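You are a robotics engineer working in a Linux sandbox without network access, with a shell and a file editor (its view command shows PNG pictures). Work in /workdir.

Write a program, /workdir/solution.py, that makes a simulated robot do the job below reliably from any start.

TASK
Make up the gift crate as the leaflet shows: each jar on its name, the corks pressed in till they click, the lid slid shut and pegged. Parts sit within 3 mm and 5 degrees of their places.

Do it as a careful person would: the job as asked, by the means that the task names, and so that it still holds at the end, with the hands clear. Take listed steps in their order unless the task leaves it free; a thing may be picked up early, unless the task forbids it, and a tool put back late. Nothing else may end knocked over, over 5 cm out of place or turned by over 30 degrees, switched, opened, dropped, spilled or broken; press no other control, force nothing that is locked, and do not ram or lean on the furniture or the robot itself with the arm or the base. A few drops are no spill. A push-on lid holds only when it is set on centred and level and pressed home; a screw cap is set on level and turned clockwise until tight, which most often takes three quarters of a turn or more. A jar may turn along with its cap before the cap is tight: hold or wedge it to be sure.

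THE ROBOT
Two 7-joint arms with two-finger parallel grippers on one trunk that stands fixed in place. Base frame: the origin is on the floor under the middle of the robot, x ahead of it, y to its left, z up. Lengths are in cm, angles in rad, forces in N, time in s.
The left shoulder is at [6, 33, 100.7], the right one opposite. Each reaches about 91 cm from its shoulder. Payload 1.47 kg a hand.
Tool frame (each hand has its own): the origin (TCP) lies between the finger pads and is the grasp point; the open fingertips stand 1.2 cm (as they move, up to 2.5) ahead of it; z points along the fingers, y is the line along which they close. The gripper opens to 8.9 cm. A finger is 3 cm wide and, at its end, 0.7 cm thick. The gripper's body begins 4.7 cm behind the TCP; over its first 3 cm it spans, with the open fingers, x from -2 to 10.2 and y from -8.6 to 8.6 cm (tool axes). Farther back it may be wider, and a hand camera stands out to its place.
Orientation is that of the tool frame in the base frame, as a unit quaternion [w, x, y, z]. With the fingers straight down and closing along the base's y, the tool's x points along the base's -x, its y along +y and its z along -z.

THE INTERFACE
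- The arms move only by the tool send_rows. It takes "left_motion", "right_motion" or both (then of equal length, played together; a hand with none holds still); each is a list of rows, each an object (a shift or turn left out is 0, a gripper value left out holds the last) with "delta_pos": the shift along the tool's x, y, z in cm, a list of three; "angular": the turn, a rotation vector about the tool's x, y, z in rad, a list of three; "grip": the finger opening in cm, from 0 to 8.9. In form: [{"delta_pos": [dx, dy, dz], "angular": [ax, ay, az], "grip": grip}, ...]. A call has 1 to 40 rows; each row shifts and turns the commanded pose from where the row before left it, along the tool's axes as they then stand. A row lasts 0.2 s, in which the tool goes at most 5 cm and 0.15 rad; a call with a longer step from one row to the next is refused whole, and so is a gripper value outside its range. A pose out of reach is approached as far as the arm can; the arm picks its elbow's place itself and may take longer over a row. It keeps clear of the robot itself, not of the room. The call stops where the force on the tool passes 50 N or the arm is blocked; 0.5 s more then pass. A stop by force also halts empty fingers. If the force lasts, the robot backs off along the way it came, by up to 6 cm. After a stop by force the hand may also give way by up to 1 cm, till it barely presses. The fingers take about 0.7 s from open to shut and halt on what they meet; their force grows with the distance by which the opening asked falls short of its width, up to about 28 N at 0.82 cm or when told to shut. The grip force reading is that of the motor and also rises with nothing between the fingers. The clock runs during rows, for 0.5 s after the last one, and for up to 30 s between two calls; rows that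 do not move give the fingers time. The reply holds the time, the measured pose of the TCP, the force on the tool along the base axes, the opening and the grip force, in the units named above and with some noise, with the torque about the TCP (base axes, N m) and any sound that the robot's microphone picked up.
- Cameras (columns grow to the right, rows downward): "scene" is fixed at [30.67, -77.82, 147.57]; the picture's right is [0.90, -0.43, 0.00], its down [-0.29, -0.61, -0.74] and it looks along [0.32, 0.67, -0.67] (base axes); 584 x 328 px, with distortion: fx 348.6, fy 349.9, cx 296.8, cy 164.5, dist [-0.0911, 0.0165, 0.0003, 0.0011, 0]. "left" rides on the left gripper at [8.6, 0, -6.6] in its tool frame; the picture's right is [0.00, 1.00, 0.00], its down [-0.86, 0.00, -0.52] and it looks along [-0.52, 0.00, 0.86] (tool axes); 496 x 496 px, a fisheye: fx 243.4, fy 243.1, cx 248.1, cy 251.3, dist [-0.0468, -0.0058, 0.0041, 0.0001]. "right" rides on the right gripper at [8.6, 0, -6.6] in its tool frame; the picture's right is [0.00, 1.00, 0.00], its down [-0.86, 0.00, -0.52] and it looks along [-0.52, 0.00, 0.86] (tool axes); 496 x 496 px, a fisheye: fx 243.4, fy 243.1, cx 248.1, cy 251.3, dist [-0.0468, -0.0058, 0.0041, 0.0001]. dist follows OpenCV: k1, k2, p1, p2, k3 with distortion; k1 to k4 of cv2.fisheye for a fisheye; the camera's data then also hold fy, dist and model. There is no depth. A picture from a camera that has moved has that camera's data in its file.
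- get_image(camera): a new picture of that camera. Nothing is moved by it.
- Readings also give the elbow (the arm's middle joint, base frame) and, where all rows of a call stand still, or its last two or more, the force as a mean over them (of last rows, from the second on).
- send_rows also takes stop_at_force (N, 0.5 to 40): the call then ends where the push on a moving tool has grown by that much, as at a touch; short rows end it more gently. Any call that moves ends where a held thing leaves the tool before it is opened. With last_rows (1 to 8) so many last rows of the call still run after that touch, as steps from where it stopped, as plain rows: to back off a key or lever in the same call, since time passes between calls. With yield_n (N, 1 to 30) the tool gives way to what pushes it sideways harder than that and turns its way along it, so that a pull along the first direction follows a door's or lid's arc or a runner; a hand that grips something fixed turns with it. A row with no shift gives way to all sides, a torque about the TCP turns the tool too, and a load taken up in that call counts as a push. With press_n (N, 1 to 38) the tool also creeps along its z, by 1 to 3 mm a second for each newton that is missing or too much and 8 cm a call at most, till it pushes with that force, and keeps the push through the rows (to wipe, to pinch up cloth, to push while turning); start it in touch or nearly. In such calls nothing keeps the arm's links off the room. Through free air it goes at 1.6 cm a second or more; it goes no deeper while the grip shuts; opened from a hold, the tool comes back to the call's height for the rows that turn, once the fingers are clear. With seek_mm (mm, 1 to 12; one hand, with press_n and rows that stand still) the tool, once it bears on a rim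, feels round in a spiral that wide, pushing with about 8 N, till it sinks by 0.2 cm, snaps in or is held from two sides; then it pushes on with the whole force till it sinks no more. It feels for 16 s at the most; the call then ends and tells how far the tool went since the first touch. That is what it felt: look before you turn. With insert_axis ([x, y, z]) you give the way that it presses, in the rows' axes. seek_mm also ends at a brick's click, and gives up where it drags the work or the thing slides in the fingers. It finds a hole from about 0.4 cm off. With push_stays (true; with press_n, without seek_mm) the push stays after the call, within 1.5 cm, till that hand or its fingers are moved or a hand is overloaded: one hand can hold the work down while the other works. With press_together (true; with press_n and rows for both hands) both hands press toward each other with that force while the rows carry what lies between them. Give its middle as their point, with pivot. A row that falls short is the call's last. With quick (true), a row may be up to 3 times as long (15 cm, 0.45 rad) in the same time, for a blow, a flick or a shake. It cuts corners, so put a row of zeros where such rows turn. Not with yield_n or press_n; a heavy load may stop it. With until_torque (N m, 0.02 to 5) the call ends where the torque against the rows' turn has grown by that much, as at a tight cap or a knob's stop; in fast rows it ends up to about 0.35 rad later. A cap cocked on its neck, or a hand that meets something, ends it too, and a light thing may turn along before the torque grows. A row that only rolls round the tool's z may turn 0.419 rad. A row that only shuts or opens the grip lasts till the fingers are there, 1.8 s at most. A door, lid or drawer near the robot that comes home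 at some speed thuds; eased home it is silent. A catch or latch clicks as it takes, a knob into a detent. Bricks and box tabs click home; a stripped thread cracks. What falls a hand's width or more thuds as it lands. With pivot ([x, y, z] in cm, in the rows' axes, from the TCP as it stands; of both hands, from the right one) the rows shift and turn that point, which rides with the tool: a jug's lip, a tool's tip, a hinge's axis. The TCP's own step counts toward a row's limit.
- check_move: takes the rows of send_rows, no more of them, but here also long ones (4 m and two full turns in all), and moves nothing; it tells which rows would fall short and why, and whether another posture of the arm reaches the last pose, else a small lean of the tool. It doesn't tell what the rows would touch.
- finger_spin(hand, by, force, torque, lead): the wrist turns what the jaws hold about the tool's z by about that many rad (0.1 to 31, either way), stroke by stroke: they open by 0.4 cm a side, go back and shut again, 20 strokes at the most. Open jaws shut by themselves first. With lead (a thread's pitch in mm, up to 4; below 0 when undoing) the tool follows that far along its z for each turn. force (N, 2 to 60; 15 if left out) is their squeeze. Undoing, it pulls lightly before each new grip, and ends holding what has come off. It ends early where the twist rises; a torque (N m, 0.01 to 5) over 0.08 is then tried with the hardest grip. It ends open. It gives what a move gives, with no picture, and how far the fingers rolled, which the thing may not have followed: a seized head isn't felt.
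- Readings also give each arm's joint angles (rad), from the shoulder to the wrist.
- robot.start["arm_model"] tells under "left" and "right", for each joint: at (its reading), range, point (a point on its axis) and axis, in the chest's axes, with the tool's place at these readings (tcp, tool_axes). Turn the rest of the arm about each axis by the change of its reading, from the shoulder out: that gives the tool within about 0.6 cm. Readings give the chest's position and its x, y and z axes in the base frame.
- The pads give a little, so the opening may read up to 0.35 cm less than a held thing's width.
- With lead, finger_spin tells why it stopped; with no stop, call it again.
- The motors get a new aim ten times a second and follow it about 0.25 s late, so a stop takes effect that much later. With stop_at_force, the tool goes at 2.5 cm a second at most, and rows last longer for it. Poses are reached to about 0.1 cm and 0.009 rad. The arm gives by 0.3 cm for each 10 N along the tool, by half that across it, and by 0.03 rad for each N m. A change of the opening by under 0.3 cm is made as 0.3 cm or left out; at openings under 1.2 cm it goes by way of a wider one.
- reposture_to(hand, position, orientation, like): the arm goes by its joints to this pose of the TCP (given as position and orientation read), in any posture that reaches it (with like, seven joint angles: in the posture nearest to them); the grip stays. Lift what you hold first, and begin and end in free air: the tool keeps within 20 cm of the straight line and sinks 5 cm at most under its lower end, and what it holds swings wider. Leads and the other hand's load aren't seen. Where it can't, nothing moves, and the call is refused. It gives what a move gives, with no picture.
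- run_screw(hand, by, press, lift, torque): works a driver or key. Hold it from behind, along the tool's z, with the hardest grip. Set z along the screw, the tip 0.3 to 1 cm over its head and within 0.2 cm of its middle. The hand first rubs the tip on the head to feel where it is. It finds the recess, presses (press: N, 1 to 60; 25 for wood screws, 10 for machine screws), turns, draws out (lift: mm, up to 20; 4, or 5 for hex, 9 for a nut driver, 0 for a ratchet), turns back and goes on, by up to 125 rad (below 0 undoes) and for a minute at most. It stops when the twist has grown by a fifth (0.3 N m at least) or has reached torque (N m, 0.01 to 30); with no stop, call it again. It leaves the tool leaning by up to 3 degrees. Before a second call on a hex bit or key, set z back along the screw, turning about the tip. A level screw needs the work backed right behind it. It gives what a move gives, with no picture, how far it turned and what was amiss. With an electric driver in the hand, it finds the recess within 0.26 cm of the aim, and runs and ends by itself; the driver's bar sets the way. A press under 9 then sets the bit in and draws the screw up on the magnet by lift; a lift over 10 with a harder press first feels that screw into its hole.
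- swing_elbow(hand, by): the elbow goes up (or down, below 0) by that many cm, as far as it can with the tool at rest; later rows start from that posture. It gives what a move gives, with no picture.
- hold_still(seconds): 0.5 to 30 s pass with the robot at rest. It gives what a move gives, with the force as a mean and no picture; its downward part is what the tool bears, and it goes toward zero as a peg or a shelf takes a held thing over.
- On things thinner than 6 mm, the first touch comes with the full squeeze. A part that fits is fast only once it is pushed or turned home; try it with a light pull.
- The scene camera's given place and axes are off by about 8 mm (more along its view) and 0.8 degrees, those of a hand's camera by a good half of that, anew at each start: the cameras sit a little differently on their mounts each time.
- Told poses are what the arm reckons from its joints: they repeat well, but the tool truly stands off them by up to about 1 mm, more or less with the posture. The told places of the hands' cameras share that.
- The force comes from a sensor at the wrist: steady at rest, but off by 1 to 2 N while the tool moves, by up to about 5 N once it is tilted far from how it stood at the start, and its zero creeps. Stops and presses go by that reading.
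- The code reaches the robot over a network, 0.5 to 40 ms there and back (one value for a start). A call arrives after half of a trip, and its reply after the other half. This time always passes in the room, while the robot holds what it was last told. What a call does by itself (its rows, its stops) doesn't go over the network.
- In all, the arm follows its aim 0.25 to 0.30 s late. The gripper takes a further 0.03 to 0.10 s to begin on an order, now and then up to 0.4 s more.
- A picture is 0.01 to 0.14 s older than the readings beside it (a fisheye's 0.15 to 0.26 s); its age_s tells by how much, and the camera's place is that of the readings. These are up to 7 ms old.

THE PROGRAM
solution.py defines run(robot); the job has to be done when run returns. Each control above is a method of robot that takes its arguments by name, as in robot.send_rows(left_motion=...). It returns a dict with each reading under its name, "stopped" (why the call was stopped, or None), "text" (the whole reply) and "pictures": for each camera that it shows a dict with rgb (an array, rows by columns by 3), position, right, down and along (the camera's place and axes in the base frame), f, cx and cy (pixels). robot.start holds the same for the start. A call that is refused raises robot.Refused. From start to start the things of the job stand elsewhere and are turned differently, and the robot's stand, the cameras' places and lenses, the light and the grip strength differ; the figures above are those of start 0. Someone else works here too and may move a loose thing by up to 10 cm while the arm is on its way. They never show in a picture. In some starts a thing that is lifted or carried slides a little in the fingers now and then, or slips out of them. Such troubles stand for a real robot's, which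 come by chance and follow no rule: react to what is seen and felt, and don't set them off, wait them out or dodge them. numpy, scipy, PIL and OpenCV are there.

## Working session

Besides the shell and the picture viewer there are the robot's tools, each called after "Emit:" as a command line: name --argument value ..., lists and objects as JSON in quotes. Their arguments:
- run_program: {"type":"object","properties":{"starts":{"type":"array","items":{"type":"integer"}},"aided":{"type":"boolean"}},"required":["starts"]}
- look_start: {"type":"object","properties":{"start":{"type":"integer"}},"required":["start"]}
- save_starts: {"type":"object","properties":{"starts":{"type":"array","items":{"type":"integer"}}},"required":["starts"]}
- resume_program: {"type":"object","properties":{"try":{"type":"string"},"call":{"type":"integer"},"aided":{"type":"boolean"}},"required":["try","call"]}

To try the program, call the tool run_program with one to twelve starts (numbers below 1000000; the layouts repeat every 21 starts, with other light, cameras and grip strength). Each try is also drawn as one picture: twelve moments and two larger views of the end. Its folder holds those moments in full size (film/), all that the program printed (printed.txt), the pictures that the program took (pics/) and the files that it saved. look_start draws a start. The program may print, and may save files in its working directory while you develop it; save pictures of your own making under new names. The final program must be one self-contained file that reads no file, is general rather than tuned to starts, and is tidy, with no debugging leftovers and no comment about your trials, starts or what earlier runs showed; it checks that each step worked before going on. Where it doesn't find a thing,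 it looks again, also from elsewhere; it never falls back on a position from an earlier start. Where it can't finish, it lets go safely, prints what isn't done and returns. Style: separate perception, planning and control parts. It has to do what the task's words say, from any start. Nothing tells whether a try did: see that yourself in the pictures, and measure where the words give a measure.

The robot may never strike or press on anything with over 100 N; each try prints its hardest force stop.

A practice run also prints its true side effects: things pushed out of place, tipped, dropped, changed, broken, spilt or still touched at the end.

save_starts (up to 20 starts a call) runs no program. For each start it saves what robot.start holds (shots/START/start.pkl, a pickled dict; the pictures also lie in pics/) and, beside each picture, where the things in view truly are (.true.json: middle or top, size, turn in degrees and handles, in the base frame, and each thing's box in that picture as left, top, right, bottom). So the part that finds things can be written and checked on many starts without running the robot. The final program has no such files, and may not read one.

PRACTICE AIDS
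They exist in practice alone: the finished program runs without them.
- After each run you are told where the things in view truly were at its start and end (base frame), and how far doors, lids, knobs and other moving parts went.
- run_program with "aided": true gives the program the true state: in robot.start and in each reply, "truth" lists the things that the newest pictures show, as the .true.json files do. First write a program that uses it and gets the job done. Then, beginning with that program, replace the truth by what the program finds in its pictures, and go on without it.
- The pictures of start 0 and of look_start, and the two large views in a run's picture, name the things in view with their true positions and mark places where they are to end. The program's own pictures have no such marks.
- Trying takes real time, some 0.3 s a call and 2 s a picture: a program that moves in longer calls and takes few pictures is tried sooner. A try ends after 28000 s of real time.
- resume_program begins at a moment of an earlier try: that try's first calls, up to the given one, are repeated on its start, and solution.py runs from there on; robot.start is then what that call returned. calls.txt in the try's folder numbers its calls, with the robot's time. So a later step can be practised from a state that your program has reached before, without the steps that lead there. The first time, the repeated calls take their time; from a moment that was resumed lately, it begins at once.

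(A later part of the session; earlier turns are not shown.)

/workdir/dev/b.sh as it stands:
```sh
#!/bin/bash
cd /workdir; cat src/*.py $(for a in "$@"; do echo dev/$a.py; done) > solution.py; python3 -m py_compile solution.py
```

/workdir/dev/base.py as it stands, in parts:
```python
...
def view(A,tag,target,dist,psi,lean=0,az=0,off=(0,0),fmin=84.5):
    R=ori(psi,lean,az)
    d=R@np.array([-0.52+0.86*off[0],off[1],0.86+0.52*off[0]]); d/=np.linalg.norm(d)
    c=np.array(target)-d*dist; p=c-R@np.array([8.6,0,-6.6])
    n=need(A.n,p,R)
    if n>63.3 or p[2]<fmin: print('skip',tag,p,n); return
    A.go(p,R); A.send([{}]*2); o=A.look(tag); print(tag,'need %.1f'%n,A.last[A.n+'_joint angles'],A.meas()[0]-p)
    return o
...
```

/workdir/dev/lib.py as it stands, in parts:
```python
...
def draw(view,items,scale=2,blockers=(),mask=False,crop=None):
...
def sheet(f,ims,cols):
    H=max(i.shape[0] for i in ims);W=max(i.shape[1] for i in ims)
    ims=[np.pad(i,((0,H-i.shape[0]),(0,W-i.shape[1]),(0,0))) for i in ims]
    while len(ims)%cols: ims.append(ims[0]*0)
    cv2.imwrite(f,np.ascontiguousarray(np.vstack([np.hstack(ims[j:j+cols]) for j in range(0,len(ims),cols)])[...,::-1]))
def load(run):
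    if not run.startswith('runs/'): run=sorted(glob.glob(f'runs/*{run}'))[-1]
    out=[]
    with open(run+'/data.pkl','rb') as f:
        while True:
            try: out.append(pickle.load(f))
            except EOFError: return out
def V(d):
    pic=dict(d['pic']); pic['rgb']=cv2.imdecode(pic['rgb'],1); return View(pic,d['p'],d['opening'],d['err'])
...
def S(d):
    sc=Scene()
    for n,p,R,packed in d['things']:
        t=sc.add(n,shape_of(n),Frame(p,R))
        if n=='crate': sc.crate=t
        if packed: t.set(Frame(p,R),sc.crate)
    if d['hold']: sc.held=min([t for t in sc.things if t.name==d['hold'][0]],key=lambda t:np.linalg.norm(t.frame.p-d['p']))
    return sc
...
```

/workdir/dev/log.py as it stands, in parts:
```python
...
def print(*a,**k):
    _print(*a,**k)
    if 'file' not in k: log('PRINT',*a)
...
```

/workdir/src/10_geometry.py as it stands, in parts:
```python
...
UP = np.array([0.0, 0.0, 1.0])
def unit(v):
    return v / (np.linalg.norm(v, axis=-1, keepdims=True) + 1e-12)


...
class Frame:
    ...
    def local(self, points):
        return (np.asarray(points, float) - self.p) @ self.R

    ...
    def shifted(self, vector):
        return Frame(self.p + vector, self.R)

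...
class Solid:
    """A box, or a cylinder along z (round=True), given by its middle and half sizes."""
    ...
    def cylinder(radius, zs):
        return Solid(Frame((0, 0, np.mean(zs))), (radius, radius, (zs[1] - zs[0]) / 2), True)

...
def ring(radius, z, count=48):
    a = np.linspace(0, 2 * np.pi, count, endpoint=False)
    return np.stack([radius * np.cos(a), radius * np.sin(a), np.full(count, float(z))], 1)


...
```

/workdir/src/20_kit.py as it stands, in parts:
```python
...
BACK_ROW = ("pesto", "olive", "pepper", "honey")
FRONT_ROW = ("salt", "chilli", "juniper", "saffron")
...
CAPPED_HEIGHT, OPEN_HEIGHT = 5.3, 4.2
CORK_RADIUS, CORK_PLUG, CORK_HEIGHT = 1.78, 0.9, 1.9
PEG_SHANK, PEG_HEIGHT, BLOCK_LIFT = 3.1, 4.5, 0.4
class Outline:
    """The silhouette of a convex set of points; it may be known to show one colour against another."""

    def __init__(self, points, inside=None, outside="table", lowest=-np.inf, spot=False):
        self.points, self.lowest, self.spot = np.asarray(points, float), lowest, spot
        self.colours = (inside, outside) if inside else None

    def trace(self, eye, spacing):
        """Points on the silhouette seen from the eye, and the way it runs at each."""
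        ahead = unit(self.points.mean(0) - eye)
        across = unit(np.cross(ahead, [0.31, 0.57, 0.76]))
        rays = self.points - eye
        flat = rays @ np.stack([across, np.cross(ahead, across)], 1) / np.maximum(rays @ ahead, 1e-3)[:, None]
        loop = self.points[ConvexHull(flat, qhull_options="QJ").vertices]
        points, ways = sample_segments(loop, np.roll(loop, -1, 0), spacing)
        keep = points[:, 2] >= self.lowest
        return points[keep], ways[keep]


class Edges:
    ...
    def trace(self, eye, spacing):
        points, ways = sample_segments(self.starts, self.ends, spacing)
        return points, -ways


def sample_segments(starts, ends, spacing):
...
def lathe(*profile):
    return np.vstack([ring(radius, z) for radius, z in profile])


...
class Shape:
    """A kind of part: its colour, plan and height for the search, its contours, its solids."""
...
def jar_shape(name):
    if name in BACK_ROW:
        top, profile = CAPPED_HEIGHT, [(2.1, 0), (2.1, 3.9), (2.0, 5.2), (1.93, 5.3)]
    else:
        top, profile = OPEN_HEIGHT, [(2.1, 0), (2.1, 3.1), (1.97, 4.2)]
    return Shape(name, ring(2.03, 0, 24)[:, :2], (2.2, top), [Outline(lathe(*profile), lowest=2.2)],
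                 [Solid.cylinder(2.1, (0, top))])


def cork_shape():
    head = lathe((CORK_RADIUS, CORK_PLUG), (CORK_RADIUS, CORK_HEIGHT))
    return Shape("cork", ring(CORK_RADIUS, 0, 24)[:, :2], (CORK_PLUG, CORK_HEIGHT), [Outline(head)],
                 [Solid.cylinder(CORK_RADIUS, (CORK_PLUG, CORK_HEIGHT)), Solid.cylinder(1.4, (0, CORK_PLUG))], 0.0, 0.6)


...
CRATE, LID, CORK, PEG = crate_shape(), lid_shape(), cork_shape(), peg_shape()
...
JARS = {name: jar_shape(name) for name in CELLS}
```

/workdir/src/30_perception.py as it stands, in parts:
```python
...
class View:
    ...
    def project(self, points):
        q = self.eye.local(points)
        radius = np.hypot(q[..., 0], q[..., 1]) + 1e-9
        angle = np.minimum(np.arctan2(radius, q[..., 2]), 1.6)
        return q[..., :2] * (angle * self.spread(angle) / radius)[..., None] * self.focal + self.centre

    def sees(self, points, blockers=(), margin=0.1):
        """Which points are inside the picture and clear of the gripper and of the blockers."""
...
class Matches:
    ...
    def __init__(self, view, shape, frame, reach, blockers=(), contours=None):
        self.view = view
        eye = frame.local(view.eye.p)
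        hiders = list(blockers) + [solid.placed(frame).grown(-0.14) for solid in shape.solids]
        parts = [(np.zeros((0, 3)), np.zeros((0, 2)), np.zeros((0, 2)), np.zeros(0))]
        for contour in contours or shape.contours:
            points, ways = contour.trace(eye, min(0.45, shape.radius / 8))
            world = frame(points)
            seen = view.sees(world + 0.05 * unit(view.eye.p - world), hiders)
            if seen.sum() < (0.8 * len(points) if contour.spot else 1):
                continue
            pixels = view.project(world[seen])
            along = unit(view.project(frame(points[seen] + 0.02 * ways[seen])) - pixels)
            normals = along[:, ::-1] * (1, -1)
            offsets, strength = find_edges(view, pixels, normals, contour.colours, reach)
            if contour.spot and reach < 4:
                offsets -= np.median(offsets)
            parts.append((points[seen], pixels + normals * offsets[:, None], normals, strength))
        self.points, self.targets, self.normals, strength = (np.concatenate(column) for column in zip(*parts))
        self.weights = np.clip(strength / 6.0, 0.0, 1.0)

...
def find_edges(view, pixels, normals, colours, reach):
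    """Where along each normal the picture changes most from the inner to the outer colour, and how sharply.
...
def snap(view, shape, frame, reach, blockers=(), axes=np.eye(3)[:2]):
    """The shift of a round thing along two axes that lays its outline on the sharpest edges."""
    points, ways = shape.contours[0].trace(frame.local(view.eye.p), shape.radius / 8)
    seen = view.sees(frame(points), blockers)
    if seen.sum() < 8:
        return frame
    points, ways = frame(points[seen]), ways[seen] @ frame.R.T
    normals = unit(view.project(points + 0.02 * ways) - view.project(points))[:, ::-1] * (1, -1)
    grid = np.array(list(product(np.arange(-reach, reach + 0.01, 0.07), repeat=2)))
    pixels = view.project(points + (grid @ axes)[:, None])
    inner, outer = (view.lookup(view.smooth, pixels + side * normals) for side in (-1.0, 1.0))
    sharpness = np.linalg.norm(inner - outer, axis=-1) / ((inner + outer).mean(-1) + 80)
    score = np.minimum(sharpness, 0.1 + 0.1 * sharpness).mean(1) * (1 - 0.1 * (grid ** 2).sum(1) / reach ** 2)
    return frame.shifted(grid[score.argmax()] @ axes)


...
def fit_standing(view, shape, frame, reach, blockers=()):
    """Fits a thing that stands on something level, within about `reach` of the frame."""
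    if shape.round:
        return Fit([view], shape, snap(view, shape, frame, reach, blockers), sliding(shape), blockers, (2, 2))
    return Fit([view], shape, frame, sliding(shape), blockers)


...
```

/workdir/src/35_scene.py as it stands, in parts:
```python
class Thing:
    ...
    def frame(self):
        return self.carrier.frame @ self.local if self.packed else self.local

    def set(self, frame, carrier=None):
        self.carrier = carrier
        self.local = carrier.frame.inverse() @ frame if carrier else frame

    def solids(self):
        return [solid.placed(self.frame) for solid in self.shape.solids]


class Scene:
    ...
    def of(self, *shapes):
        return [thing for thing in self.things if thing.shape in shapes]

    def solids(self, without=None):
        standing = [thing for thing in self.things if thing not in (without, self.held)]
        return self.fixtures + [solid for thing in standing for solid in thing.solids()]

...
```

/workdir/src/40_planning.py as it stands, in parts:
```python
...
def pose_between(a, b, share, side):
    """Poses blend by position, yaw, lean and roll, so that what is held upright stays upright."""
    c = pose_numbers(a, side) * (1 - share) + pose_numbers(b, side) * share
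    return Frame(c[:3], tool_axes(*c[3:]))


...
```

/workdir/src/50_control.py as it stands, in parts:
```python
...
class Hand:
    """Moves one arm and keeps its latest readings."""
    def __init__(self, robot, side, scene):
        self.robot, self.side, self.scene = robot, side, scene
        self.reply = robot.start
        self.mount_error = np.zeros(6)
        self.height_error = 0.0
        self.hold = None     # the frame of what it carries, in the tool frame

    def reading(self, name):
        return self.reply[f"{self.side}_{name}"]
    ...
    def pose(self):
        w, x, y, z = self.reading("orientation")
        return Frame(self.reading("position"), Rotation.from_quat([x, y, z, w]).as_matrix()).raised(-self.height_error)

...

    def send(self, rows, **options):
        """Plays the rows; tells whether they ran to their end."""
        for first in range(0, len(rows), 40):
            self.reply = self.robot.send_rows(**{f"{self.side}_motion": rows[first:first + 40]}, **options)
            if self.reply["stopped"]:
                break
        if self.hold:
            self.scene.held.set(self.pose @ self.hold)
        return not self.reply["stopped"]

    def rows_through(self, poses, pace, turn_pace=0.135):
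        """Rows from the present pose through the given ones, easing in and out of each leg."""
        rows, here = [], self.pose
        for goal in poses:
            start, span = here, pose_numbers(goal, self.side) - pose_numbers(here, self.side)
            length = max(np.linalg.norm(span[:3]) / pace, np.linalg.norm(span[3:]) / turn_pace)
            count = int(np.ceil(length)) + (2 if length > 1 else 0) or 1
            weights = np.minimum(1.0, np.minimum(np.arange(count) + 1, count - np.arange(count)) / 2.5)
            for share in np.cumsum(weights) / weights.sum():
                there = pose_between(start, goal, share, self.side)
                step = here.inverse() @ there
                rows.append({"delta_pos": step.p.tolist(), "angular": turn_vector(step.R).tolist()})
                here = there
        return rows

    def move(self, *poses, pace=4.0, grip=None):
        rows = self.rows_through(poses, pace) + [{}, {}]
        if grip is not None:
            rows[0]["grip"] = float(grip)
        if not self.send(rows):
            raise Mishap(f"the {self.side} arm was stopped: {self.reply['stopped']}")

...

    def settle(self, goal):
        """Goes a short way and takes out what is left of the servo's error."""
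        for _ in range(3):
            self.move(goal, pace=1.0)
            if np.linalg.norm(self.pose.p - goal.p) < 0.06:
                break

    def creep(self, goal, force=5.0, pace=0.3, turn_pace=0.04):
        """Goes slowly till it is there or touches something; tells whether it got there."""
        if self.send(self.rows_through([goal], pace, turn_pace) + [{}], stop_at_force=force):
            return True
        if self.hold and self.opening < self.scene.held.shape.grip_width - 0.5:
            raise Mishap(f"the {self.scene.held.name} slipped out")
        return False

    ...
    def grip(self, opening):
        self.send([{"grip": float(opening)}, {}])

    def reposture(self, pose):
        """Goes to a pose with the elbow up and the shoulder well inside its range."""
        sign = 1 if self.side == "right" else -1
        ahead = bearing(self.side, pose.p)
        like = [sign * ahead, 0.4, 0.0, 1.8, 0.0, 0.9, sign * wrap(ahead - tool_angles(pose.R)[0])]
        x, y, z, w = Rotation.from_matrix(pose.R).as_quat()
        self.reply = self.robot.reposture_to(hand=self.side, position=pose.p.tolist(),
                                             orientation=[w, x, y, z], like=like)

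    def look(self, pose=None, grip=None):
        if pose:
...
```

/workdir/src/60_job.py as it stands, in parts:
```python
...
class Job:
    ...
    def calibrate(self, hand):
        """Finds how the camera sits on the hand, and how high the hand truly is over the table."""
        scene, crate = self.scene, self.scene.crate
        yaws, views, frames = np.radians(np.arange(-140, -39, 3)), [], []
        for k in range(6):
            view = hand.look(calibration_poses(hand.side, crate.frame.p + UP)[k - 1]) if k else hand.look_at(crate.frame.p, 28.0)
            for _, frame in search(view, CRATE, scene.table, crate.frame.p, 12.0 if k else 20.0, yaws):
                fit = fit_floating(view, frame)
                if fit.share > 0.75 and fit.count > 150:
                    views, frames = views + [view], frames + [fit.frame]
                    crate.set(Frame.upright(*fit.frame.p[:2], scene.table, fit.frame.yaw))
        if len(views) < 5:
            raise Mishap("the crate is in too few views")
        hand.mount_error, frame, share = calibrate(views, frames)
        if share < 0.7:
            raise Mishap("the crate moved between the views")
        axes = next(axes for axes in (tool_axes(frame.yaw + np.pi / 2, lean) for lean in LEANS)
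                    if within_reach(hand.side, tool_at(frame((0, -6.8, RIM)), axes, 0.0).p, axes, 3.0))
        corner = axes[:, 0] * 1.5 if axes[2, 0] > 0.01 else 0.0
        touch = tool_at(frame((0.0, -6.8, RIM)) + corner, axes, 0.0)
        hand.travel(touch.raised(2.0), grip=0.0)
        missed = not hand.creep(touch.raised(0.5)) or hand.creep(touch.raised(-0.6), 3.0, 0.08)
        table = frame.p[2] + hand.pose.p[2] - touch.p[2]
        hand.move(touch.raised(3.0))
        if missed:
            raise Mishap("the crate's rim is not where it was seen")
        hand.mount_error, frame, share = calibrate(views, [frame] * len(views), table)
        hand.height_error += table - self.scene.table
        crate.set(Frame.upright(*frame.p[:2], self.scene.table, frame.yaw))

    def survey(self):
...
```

```bash
cd /workdir; python3 -c "
import pickle,numpy as np
np.set_printoptions(precision=2,suppress=True,linewidth=170)
o=pickle.load(open('runs/013_start9/servo.pkl','rb'))
e=np.array([a-d for d,a in o]); c=np.cumsum(e,0)
print(c[::3].T); print(e.std(0), c.std(0))
"; grep -n "settle" runs/011_start1/log.txt | cut -c1-170 | head -30
```

```text
[[ 0.    0.02 -0.01 -0.03  0.05 -0.   -0.01  0.08  0.    0.02  0.03  0.03  0.    0.    0.    0.   -0.02  0.05  0.01  0.01]
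 [ 0.    0.09  0.06  0.01  0.09  0.08  0.01  0.01 -0.01 -0.01  0.02  0.05  0.06  0.01  0.02  0.    0.01  0.04 -0.02 -0.01]
 [ 0.01  0.02 -0.01  0.01  0.05  0.07  0.02  0.06  0.04  0.04  0.07  0.08  0.04 -0.01  0.09  0.02  0.1   0.07 -0.04  0.04]]
[0.04 0.04 0.04] [0.03 0.03 0.04]
112:#55 105s r fit_divider:1374>take:1319>settle:1167>move:1149 p[54.54 -3.33 81.69] a[96.  5. -0.] F[ 0.2 -0.2  0.6] w2.03 g0.0  
113:#56 106s r fit_divider:1374>take:1319>settle:1167>move:1149 p[54.59 -3.42 81.68] a[96.  5. -0.] F[ 0.5 -0.2  0.6] w2.03 g0.1  
114:#57 107s r fit_divider:1374>take:1319>settle:1167>move:1149 p[54.57 -3.31 81.6 ] a[96.  5. -0.] F[0.2 0.  0.5] w2.03 g0.0  
121:#63 120s r fit_divider:1377>settle:1167>move:1149 p[71.73 -4.29 87.16] a[72.  5. -0.] F[-0.1  0.   0.4] w0.29 g24.8  
122:#64 121s r fit_divider:1377>settle:1167>move:1149 p[71.65 -4.3  87.04] a[72.  5.  0.] F[0.1 0.  0.4] w0.29 g25.7  
123:#65 122s r fit_divider:1377>settle:1167>move:1149 p[71.75 -4.35 87.08] a[72.  5. -0.] F[-0.2  0.   0.6] w0.29 g25.1  
128:#69 129s r fit_divider:1381>settle:1167>move:1149 p[71.84 -4.3  83.47] a[89.  5. -0.] F[-0.1  0.   0.8] w0.29 g25.6  
141:#79 148s r fit_divider:1374>take:1319>settle:1167>move:1149 p[ 53.83 -33.77  81.7 ] a[2. 5. 0.] F[-0.1  0.1  1.1] w1.97 g0.0  
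142:#80 150s r fit_divider:1374>take:1319>settle:1167>move:1149 p[ 53.72 -33.8   81.71] a[ 3.  5. -0.] F[-0.2  0.3  0.7] w1.97 g0.1  
143:#81 151s r fit_divider:1374>take:1319>settle:1167>move:1149 p[ 53.86 -33.86  81.6 ] a[ 2.  5. -0.] F[0.1 0.3 1. ] w1.97 g0.1  
150:#87 165s r fit_divider:1377>settle:1167>move:1149 p[68.94  0.87 87.13] a[28.  5. -0.] F[-0.2  0.5  1. ] w0.29 g24.4  
151:#88 166s r fit_divider:1377>settle:1167>move:1149 p[68.95  0.78 87.09] a[27.  5. -0.] F[0.1 0.4 0.9] w0.29 g24.2  
156:#92 174s r fit_divider:1381>settle:1167>move:1149 p[68.67  2.36 83.55] a[-0.  5. -0.] F[0.1 0.1 1.1] w0.29 g24.7  
157:#93 175s r fit_divider:1381>settle:1167>move:1149 p[68.62  2.41 83.48] a[-0.  5.  0.] F[0.  0.2 1.2] w0.29 g24.9  
170:#103 194s r fit_divider:1374>take:1319>settle:1167>move:1149 p[ 54.19 -38.22  81.57] a[ 2. -0. -0.] F[0.  0.2 0.9] w1.97 g0.0  
177:#109 208s r fit_divider:1377>settle:1167>move:1149 p[69.11 -5.37 86.87] a[28.  0. -0.] F[0.2 0.2 0.8] w0.29 g25.2  
182:#113 216s r fit_divider:1381>settle:1167>move:1149 p[68.82 -3.89 83.23] a[-0. -0. -0.] F[0.  0.2 0.8] w0.29 g24.6  
183:#114 217s r fit_divider:1381>settle:1167>move:1149 p[68.85 -3.98 83.36] a[-0.  0.  0.] F[0.1 0.1 0.7] w0.29 g24.9  
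184:#115 218s r fit_divider:1381>settle:1167>move:1149 p[68.86 -3.97 83.26] a[-0. -0. -0.] F[-0.1  0.   0.7] w0.29 g24.5  
197:#125 236s r fit_divider:1374>take:1319>settle:1167>move:1149 p[ 53.82 -29.4   81.55] a[3. 0. 0.] F[-0.1  0.3  0.8] w1.97 g0.1  
204:#131 249s r fit_divider:1377>settle:1167>move:1149 p[ 69.23 -11.69  86.92] a[28.  0.  0.] F[0.2 0.2 0.8] w0.29 g25.0  
205:#132 250s r fit_divider:1377>settle:1167>move:1149 p[ 69.13 -11.71  87.01] a[28.  0.  0.] F[0.1 0.  0.3] w0.29 g25.0  
206:#133 251s r fit_divider:1377>settle:1167>move:1149 p[ 69.22 -11.68  86.9 ] a[28.  0.  0.] F[0.2 0.2 0.4] w0.29 g24.5  
211:#137 260s r fit_divider:1381>settle:1167>move:1149 p[ 68.77 -10.34  83.38] a[0. 0. 0.] F[0.1 0.2 0.3] w0.29 g24.5  
227:#149 281s l take_round:1412>take:1319>settle:1167>move:1149 p[81.15 34.58 82.15] a[-0. 40.  0.] F[ 0.   0.4 -0.3] w5.48 g0.0  
228:#150 283s l take_round:1412>take:1319>settle:1167>move:1149 p[81.18 34.47 82.22] a[ 0. 40. -0.] F[0.1 0.2 0. ] w5.48 g0.0  
229:#151 284s l take_round:1412>take:1319>settle:1167>move:1149 p[81.1  34.58 82.29] a[ 0. 40.  0.] F[0.4 0.3 0.2] w5.48 g0.0  
236:#157 297s l pack_jar:1439>settle:1167>move:1149 p[73.98  4.43 87.58] a[44. 40.  0.] F[-0.1  0.1 -1. ] w4.15 g27.7  
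238:#159 302s l pack_jar:1442>settle:1167>move:1149 p[73.98  4.45 81.44] a[45. 40.  0.] F[-0.1  0.1 -0.7] w4.15 g27.8  
```

```bash
cd /workdir; cat > dev/t.py <<'E'
exec(open('/workdir/dev/lib.py').read())
D=load('013_start9'); print(len(D)); ims=[]
sc=S(D[-1]); T=sc.of(*JARS.values())+sc.of(CORK)[:2]+sc.of(PEG)
for k,t in enumerate(T):
    for j in (0,1):
        d=D[len(D)-24+2*k+j]; v=V(d)
        ims.append(draw(v,[],2,crop=(t.frame.p+UP*t.shape.heights[1]*0.7,130)))
rm=sheet('v/a.png',ims,6)
E
rm -f v/a.png; python3 dev/t.py
```

```text
45
```

View /workdir/v/a.png

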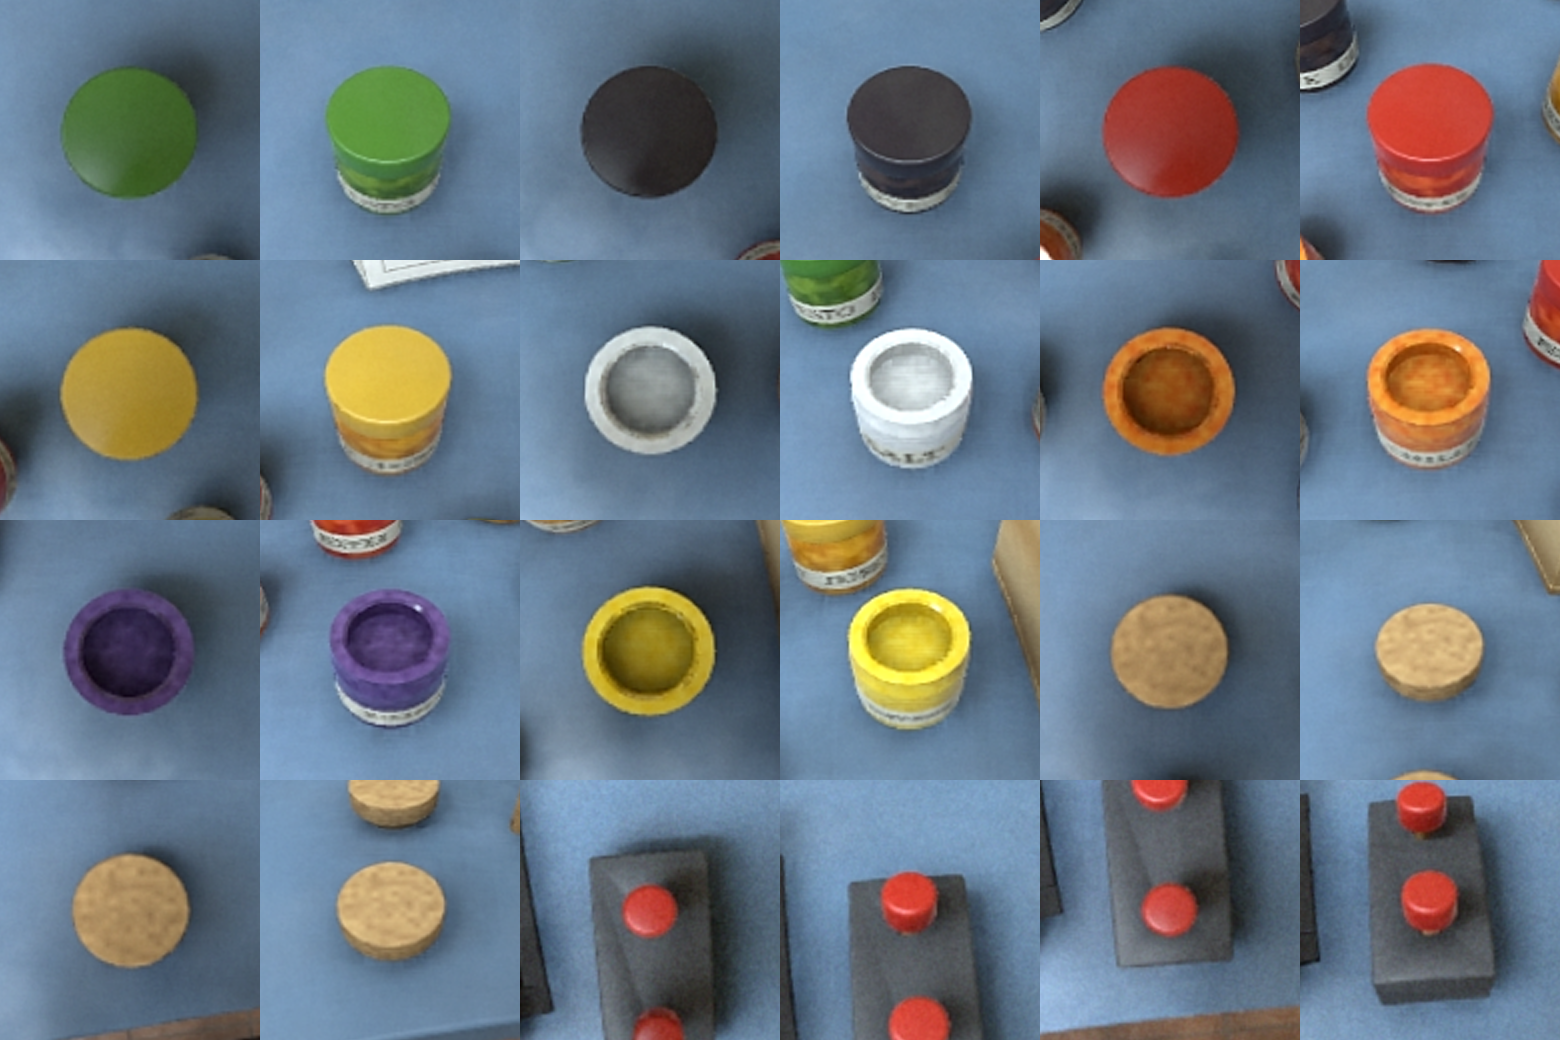

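```bash
cd /workdir; cat > dev/t.py <<'E'
exec(open('/workdir/dev/lib.py').read())
D=load('013_start9'); ims=[]
sc=S(D[-1]); T=sc.of(*JARS.values())+sc.of(CORK)[:2]+sc.of(PEG)
def circ(views,p,r,z,half=None):
    x=np.r_[p[:2],z,r]
    a=ring(1,0,72)
    for reach in (4,3,2,2):
        M=[]
        for v in views:
            P=a*x[3]+x[:3]; px=v.project(P); al=unit(v.project(P+0.02*np.cross(UP,a))-px); n=al[:,::-1]*(1,-1)
            o,s=find_edges(v,px,n,None,reach); M.append((v,px+n*o[:,None],n,np.clip(s/6,0,1)))
        f=lambda x:np.concatenate([((v.project(a*x[3]+x[:3])-t)*n).sum(1)*w for v,t,n,w in M])
        x=least_squares(f,x,loss='cauchy',f_scale=0.4).x
    return x,np.median(np.abs(f(x)))
for k,t in enumerate(T):
    vs=[V(D[len(D)-24+2*k+j]) for j in (0,1)]
    z=t.frame.p[2]+t.shape.heights[1]
    x,e=circ(vs,t.frame.p,t.shape.radius,z)
    s=f'{t.name} {x[:2]-t.frame.p[:2]} z{x[2]-74:.2f} r{x[3]:.2f} e{e:.2f}'
    if t.name.split()[0] in FRONT_ROW:
        x,e=circ(vs,x,1.45,z); s+=f' | {x[:2]-t.frame.p[:2]} z{x[2]-74:.2f} r{x[3]:.2f} e{e:.2f}'
    tr=[q for q in D[len(D)-24+2*k]['truth'] or [] if t.name in q['name']]
    if tr:
        q=min(tr,key=lambda q:np.linalg.norm(q['centre']-t.frame.p)); s+=f" true {q['centre'][:2]-t.frame.p[:2]} {q['centre'][2]} {q.get('size')}"
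    print(s)
E
python3 dev/t.py
```

```text
pesto jar [-0.066  0.034] z5.11 r2.08 e0.14 true [-0.025  0.002] 76.6 [4.2, 4.2, 5.3]
olive jar [-0.017  0.012] z5.10 r2.08 e0.17 true [-0.065 -0.012] 76.6 [4.2, 4.2, 5.3]
pepper jar [-0.028 -0.017] z5.21 r2.07 e0.13 true [-0.073 -0.087] 76.6 [4.2, 4.2, 5.3]
honey jar [-0.073  0.044] z5.16 r2.08 e0.21 true [-0.027 -0.015] 76.6 [4.2, 4.2, 5.3]
salt jar [ 0.018 -0.025] z4.08 r2.01 e0.13 | [-0.009 -0.021] z3.96 r1.46 e0.26 true [ 0.008 -0.006] 76.1 [4.2, 4.2, 4.2]
chilli jar [-0.02   0.036] z4.13 r2.00 e0.07 | [-0.028  0.045] z3.98 r1.45 e0.24 true [-0.039  0.032] 76.1 [4.2, 4.2, 4.2]
juniper jar [-0.019  0.028] z4.16 r1.99 e0.12 | [-0.008  0.052] z3.96 r1.46 e0.33 true [ 0.015 -0.011] 76.1 [4.2, 4.2, 4.2]
saffron jar [0.009 0.025] z4.10 r2.00 e0.07 | [0.095 0.034] z3.78 r1.49 e0.22 true [0.027 0.023] 76.1 [4.2, 4.2, 4.2]
cork [-0.045  0.024] z1.90 r1.75 e0.10
cork [-0.005 -0.026] z1.90 r1.76 e0.10
peg [-0.001  0.003] z4.64 r0.77 e0.24 true [0.058 0.07 ] 76.6 [1.6, 1.6, 4.5]
peg [ 0.045 -0.003] z4.67 r0.77 e0.24 true [0.072 0.047] 76.6 [1.6, 1.6, 4.5]
```

```bash
cd /workdir
python3 - <<'E'
import re
def sub(f,a,b,n=1):
    s=open(f).read(); assert a in s,(f,a); open(f,'w').write(s.replace(a,b) if n==0 else s.replace(a,b,n))
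f='src/50_control.py'
sub(f,"""        self.hold = None     # the frame of what it carries, in the tool frame
""","""        self.hold = None         # the frame of what it carries, in the tool frame
        self.aimed = self.pose   # the commanded pose, which the next rows go on from
""")
sub(f,'''    def send(self, rows, **options):
        """Plays the rows; tells whether they ran to their end."""
''','''    def send(self, rows, goal=None, **options):
        """Plays the rows, which lead to the goal if one is given; tells whether they ran to their end."""
''')
sub(f,"""        if self.hold:
            self.scene.held.set(self.pose @ self.hold)
        return not""","""        arrived = goal and not self.reply["stopped"] and np.linalg.norm(goal.p - self.pose.p) < 0.3
        self.aimed = pose_between(goal, self.pose, 0.25, self.side) if arrived else self.pose
        if self.hold:
            self.scene.held.set(self.pose @ self.hold)
        return not""")
sub(f,"rows, here = [], self.pose","rows, here = [], self.aimed")
sub(f,"        if not self.send(rows):","        if not self.send(rows, poses[-1]):")
sub(f,'''    def settle(self, goal):
        """Goes a short way and takes out what is left of the servo's error."""
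        for _ in range(3):
            self.move(goal, pace=1.0)
            if np.linalg.norm(self.pose.p - goal.p) < 0.06:
                break

''','')
sub(f,"+ [{}], stop_at_force=force)","+ [{}], goal, stop_at_force=force)")
sub(f,'self.send([{"grip": float(opening)}, {}])','self.send([{"grip": float(opening)}, {}], self.aimed)')
sub(f,"""                                             orientation=[w, x, y, z], like=like)
""","""                                             orientation=[w, x, y, z], like=like)
        self.aimed = self.pose
""")
f='src/60_job.py'
s=open(f).read()
s=re.sub(r'hand\.settle\((.*)\)\n',r'hand.move(\1, pace=1.0)\n',s); open(f,'w').write(s)
sub(f,"""        hand.height_error += table - self.scene.table
""","""        hand.height_error += table - self.scene.table
        hand.aimed = hand.pose
""")
f='src/20_kit.py'
sub(f,"""    if name in BACK_ROW:
        top, profile = CAPPED_HEIGHT, [(2.1, 0), (2.1, 3.9), (2.0, 5.2), (1.93, 5.3)]
    else:
        top, profile = OPEN_HEIGHT, [(2.1, 0), (2.1, 3.1), (1.97, 4.2)]
    return Shape(name, ring(2.03, 0, 24)[:, :2], (2.2, top), [Outline(lathe(*profile), lowest=2.2)],
                 [Solid.cylinder(2.1, (0, top))])""","""    if name in BACK_ROW:
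        top, radius, rings = CAPPED_HEIGHT, 2.08, [ring(2.08, CAPPED_HEIGHT - 0.11)]
    else:
        top, radius, rings = OPEN_HEIGHT, 2.02, [ring(2.0, OPEN_HEIGHT - 0.06), ring(1.46, OPEN_HEIGHT - 0.2)]
    return Shape(name, ring(radius, 0, 24)[:, :2], (2.2, top), [Outline(points) for points in rings],
                 [Solid.cylinder(2.1, (0, top))])""")
sub(f,"""    head = lathe((CORK_RADIUS, CORK_PLUG), (CORK_RADIUS, CORK_HEIGHT))
    return Shape("cork", ring(CORK_RADIUS, 0, 24)[:, :2], (CORK_PLUG, CORK_HEIGHT), [Outline(head)],""",
"""    top = ring(CORK_RADIUS, CORK_HEIGHT)
    return Shape("cork", top[::2, :2], (CORK_PLUG, CORK_HEIGHT), [Outline(top)],""")
sub(f,"CORK_RADIUS, CORK_PLUG, CORK_HEIGHT = 1.78,","CORK_RADIUS, CORK_PLUG, CORK_HEIGHT = 1.76,")
sub(f,"""inside=None, outside="table", lowest=-np.inf, spot=False):
        self.points, self.lowest, self.spot = np.asarray(points, float), lowest, spot""","""inside=None, outside="table", spot=False):
        self.points, self.spot = np.asarray(points, float), spot""")
sub(f,"""        points, ways = sample_segments(loop, np.roll(loop, -1, 0), spacing)
        keep = points[:, 2] >= self.lowest
        return points[keep], ways[keep]""","""        return sample_segments(loop, np.roll(loop, -1, 0), spacing)""")
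f='src/30_perception.py'
sub(f,"for solid in shape.solids]\n        parts","for solid in shape.solids if not shape.round]\n        parts")
sub(f,"""    points, ways = shape.contours[0].trace(frame.local(view.eye.p), shape.radius / 8)
""","""    traces = [contour.trace(frame.local(view.eye.p), shape.radius / 8) for contour in shape.contours]
    points, ways = (np.vstack(column) for column in zip(*traces))
""")
E
cat dev/t_det.py; cat > dev/t.py <<'E'
exec(open('/workdir/dev/lib.py').read())
for run in ('013_start9','011_start1'):
  D=load(run); R={}
  for d in D:
    if not d['truth'] or d['n']<12: continue
    v=V(d); sc=S(d)
    for t in sc.of(*JARS.values()):
        if t is sc.held: continue
        tr=[q for q in d['truth'] if q['name']==t.name]
        if not tr or np.linalg.norm(v.eye.p-t.frame.p)>30 or v.sees(t.frame(ring(2,4.5)),sc.solids(t)).mean()<0.5: continue
        f=fit_standing(v,t.shape,t.frame.shifted(np.r_[np.random.uniform(-.4,.4,2),0]),0.7,sc.solids(t))
        R.setdefault(t.name,[]).append((np.linalg.norm((f.frame.p-tr[0]['centre'])[:2]),f.share))
  for k,r in R.items(): r=np.array(r); print(k,len(r),'err med/max',np.median(r[:,0]).round(2),r[:,0].max().round(2),'share',np.percentile(r[:,1],(0,20,50)).round(2))
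E
python3 dev/t.py
```

```text
exec(open('/workdir/dev/lib.py').read())
cals=pickle.load(open('dev/cals.pkl','rb'))
what=sys.argv[1]
ims=[]
def tfr(t,base): return Frame.upright(t['centre'][0],t['centre'][1],base,np.radians(t['yaw']))
for f in sorted(glob.glob('runs/00[67]*/data.pkl')):
    D=pickle.load(open(f,'rb'))
    V={(d['side'],d['tag']):mkview(d,cals[f,d['side']][0]) for d in D if d['tag'][:2]=='ov'}
    T={}
    for d in D:
        for t in (d['truth'] if isinstance(d['truth'],list) else d['truth']['things']): T.setdefault(t['name'],{})[tuple(t['centre'])]=t
    t0=time.time(); s=f[9:-9].ljust(8)
    if what=='jars':
        v=V['left','ov1']; items=[]
        for n in CELLS:
            c=search(v,JARS[n],74,(74,25),24,count=2)
            t=list(T[n+' jar'].values())[0]
            if not c: s+=' %s NONE'%n; continue
            ft=Fit([v],JARS[n],c[0][1],sliding(JARS[n])); items.append((JARS[n],ft.frame))
            s+=' %s %.2f/%.2f e%.2f sh%.2f|'%(n[:3],c[0][0],c[1][0] if len(c)>1 else 0,np.linalg.norm(ft.frame.p[:2]-t['centre'][:2]),ft.share)
        ims.append(draw(v,items,1))
    if what=='corks':
        v=V['left','ov2']; items=[]
        for sc,fr in search(v,CORK,74,(58,25),22,count=6):
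            ft=Fit([v],CORK,fr,sliding(CORK)); items.append((CORK,ft.frame))
            s+=' %.2f (%.1f %.1f) sh%.2f|'%(sc,*ft.frame.p[:2],ft.share)
        ims.append(draw(v,items,1))
    if what in('long','short','lid','peg'):
        sh,v,base,c,r,yaws,n,name={'long':(LONG_DIVIDER,V['right','ov3'],74.4,(57,-5),14,np.arange(-130,-49,2),1,'long divider'),
          'short':(SHORT_DIVIDER,V['right','ov2'],74.4,(58,-31),14,np.arange(-40,41,3),3,'short divider'),
          'lid':(LID,V['right','ov1'],74,(77,-38),14,np.arange(-130,-49,3),1,'sliding lid'),
          'peg':(PEG,V['right','ov2'],74.4,(57,-46),14,[0],2,'lid peg')}[what]
        items=[]
        for k,(sc,fr) in enumerate(search(v,sh,base,c,r,np.radians(yaws),count=n+1)):
            if k==n: s+=' next %.2f'%sc; break
            ft=Fit([v],sh,fr,sliding(sh)); items.append((sh,ft.frame))
            t=min(T[name].values(),key=lambda t:np.linalg.norm(ft.frame.p[:2]-t['centre'][:2]))
            e=tfr(t,base).local(ft.frame.p)
            s+=' %.2f e(%.2f %.2f %.1f) sh%.2f|'%(sc,e[0],e[1],0 if sh.round else np.degrees(ft.frame.yaw)-t['yaw'],ft.share)
        ims.append(draw(v,items,1))
    print(s,'%.1fs'%(time.time()-t0))
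sheet('v/a.png',ims[:int(sys.argv[2]) if len(sys.argv)>2 else 6],3)
pesto jar 11 err med/max 0.08 0.2 share [0.94 0.94 0.96]
pepper jar 17 err med/max 0.08 0.15 share [0.86 0.95 0.96]
juniper jar 18 err med/max 0.07 0.11 share [0.62 0.83 0.91]
saffron jar 14 err med/max 0.05 0.12 share [0.81 0.92 0.98]
olive jar 11 err med/max 0.05 0.15 share [0.87 0.94 0.94]
salt jar 12 err med/max 0.04 0.13 share [0.85 0.88 0.92]
chilli jar 16 err med/max 0.03 0.07 share [0.86 0.94 0.98]
honey jar 11 err med/max 0.11 0.13 share [0.98 0.98 1.  ]
salt jar 3 err med/max 0.14 0.23 share [0.91 0.93 0.98]
chilli jar 3 err med/max 0.06 0.14 share [0.98 0.98 0.98]
juniper jar 9 err med/max 0.21 0.28 share [0.67 0.71 0.8 ]
saffron jar 12 err med/max 0.18 0.42 share [0.8  0.83 0.9 ]
honey jar 10 err med/max 0.16 0.24 share [1. 1. 1.]
pesto jar 7 err med/max 0.14 1.34 share [0.36 0.95 1.  ]
olive jar 9 err med/max 0.13 0.19 share [0.94 0.94 0.94]
pepper jar 10 err med/max 0.23 0.34 share [0.84 0.86 0.96]
```

```bash
cd /workdir; dev/b.sh log
```

```text
(no output)
```

Emit:
run_program --starts '[1,4,9]' --aided true

```text
start 1: the program ran to its end; ended at 951 s after 468 calls; force stops 0; side effects: taster peg0 is still touched; picture: runs/014_start1/film.png
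truly, at the start (base frame, cm): gift crate middle [71.7, -4.4, 77.7], turned -91.0 degrees; long divider middle [54.5, -3.1, 76.2], turned -85.0 degrees; short divider middle [56.9, -29.3, 76.2], turned 2.0 degrees; short divider middle [57.0, -33.7, 76.2], turned 2.0 degrees; short divider middle [57.2, -38.0, 76.2], turned 2.0 degrees; pesto jar middle [82.6, 34.6, 76.6], turned -65.0 degrees; olive jar middle [85.7, 21.7, 76.6], turned -64.0 degrees; pepper jar middle [78.5, 24.0, 76.6], turned -97.0 degrees; honey jar middle [74.9, 15.7, 76.6], turned -105.0 degrees; salt jar middle [74.0, 33.4, 76.1], turned -101.0 degrees; chilli jar middle [66.7, 28.6, 76.1], turned -97.0 degrees; juniper jar middle [65.9, 21.0, 76.1], turned -94.0 degrees; saffron jar middle [67.3, 14.6, 76.1], turned -106.0 degrees; sliding lid middle [72.8, -37.5, 75.0], turned -92.0 degrees; lid peg middle [55.5, -49.2, 76.6], turned -89.0 degrees; lid peg middle [59.5, -49.2, 76.6], turned -89.0 degrees
truly, at the end (base frame, cm): gift crate middle [71.9, -4.5, 77.7], turned -91.0 degrees; long divider middle [71.9, -4.1, 76.4], turned -91.0 degrees; short divider middle [71.9, -10.5, 76.4], turned -1.0 degrees; short divider middle [72.1, 2.3, 76.4], turned -1.0 degrees; short divider middle [72.0, -4.1, 76.4], turned -1.0 degrees; pesto jar middle [75.3, 5.5, 77.2], turned -21.0 degrees; olive jar middle [75.0, -1.0, 77.2], turned -74.0 degrees; pepper jar middle [75.1, -7.4, 77.2], turned -113.0 degrees; honey jar middle [74.8, -13.7, 77.2], turned -136.0 degrees; salt jar middle [68.7, 5.6, 76.7], turned -150.0 degrees; chilli jar middle [68.8, -0.8, 76.7], turned -107.0 degrees; juniper jar middle [68.8, -7.2, 76.7], turned -88.0 degrees; saffron jar middle [68.7, -13.5, 76.7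], turned -47.0 degrees; sliding lid middle [71.9, -5.0, 81.4], turned -91.0 degrees; lid peg middle [65.3, -5.5, 84.2], turned -70.0 degrees; lid peg middle [59.5, -49.2, 76.6], turned -89.0 degrees
no nudge salt jar [-0.08 -0.14 -0.  ]
Trying again: the crate can't be made out.
FAILED Mishap("the crate can't be made out") hover call 468
cpu 41 pics 106

start 4: the program ran to its end; ended at 152 s after 81 calls; force stops 0; side effects: none; picture: runs/014_start4/film.png
truly, at the start (base frame, cm): gift crate middle [72.3, -4.8, 77.7], turned -91.0 degrees; long divider middle [60.5, -5.9, 76.2], turned -91.0 degrees; short divider middle [58.0, -24.3, 76.2], turned -2.0 degrees; short divider middle [57.9, -28.7, 76.2], turned -2.0 degrees; short divider middle [57.7, -33.1, 76.2], turned -2.0 degrees; pesto jar middle [77.4, 36.2, 76.6], turned -70.0 degrees; olive jar middle [77.7, 28.9, 76.6], turned -84.0 degrees; pepper jar middle [74.8, 22.3, 76.6], turned -76.0 degrees; honey jar middle [80.4, 14.8, 76.6], turned -84.0 degrees; salt jar middle [66.3, 37.9, 76.1], turned -86.0 degrees; chilli jar middle [66.2, 29.1, 76.1], turned -86.0 degrees; juniper jar middle [66.6, 21.4, 76.1], turned -93.0 degrees; saffron jar middle [73.3, 13.6, 76.1], turned -87.0 degrees; sliding lid middle [81.3, -39.0, 75.0], turned -95.0 degrees; lid peg middle [57.5, -48.9, 76.6], turned -80.0 degrees; lid peg middle [61.4, -48.2, 76.6], turned -80.0 degrees
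truly, at the end (base frame, cm): gift crate middle [71.3, -4.5, 77.7], turned -91.0 degrees; long divider middle [60.5, -5.9, 76.2], turned -91.0 degrees; short divider middle [58.0, -24.3, 76.2], turned -2.0 degrees; short divider middle [57.9, -28.7, 76.2], turned -2.0 degrees; short divider middle [57.7, -33.1, 76.2], turned -2.0 degrees; pesto jar middle [77.4, 36.2, 76.6], turned -70.0 degrees; olive jar middle [77.7, 28.9, 76.6], turned -84.0 degrees; pepper jar middle [74.8, 22.3, 76.6], turned -76.0 degrees; honey jar middle [80.4, 14.8, 76.6], turned -84.0 degrees; salt jar middle [66.3, 37.9, 76.1], turned -86.0 degrees; chilli jar middle [66.2, 29.1, 76.1], turned -86.0 degrees; juniper jar middle [66.6, 21.4, 76.1], turned -93.0 degrees; saffron jar middle [73.3, 13.6, 76.1], turned -87.0 degrees; sliding lid middle [81.3, -39.0, 75.0], turned -95.0 degrees; lid peg middle [57.5, -48.9, 76.6], turned -80.0 degrees; lid peg middle [61.4, -48.2, 76.6], turned -80.0 degrees
Trying again: the crate moved between the views.
Trying again: no way to fit the long divider.
Trying again: no way to fit the long divider.
FAILED Mishap('no way to fit the long divider') fit_divider call 81
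cpu 20 pics 31

start 9: the program ran to its end; ended at 887 s after 451 calls; force stops 0; side effects: taster peg0 is still touched; picture: runs/014_start9/film.png
truly, at the start (base frame, cm): gift crate middle [70.4, -4.8, 77.7], turned -87.0 degrees; long divider middle [57.7, -2.9, 76.2], turned -88.0 degrees; short divider middle [57.7, -28.3, 76.2], turned 3.0 degrees; short divider middle [57.9, -32.7, 76.2], turned 3.0 degrees; short divider middle [58.1, -37.1, 76.2], turned 3.0 degrees; pesto jar middle [76.9, 40.9, 76.6], turned -105.0 degrees; olive jar middle [82.0, 28.9, 76.6], turned -123.0 degrees; pepper jar middle [75.1, 23.7, 76.6], turned -99.0 degrees; honey jar middle [77.8, 16.4, 76.6], turned -63.0 degrees; salt jar middle [69.6, 37.1, 76.1], turned -99.0 degrees; chilli jar middle [70.2, 30.1, 76.1], turned -88.0 degrees; juniper jar middle [65.9, 22.9, 76.1], turned -74.0 degrees; saffron jar middle [70.5, 14.3, 76.1], turned -97.0 degrees; sliding lid middle [77.0, -38.3, 75.0], turned -90.0 degrees; lid peg middle [53.4, -43.8, 76.6], turned -92.0 degrees; lid peg middle [57.4, -43.9, 76.6], turned -92.0 degrees
truly, at the end (base frame, cm): gift crate middle [70.5, -4.9, 77.7], turned -87.0 degrees; long divider middle [70.5, -4.5, 76.4], turned -87.0 degrees; short divider middle [70.5, -4.5, 76.4], turned 3.0 degrees; short divider middle [70.2, 1.8, 76.4], turned 3.0 degrees; short divider middle [70.8, -10.9, 76.4], turned 3.0 degrees; pesto jar middle [73.2, 5.4, 77.2], turned -109.0 degrees; olive jar middle [73.4, -1.2, 77.2], turned -133.0 degrees; pepper jar middle [73.9, -7.6, 77.2], turned -103.0 degrees; honey jar middle [74.2, -13.9, 77.2], turned -90.0 degrees; chilli jar middle [67.1, -1.5, 76.7], turned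 -84.0 degrees; juniper jar middle [67.7, -7.8, 76.7], turned -88.0 degrees; sliding lid middle [70.5, -5.3, 81.4], turned -87.0 degrees; lid peg middle [63.9, -5.9, 84.2], turned -73.0 degrees; lid peg middle [75.2, -17.9, 81.4], turned -81.0 degrees; cork middle [68.0, -14.1, 79.0], turned -83.0 degrees; cork middle [67.7, -7.8, 79.0], turned -93.0 degrees
Trying again: the pesto jar is no longer where it was.
Trying again: the crate can't be made out.
FAILED Mishap("the crate can't be made out") hover call 451
cpu 38 pics 106
```

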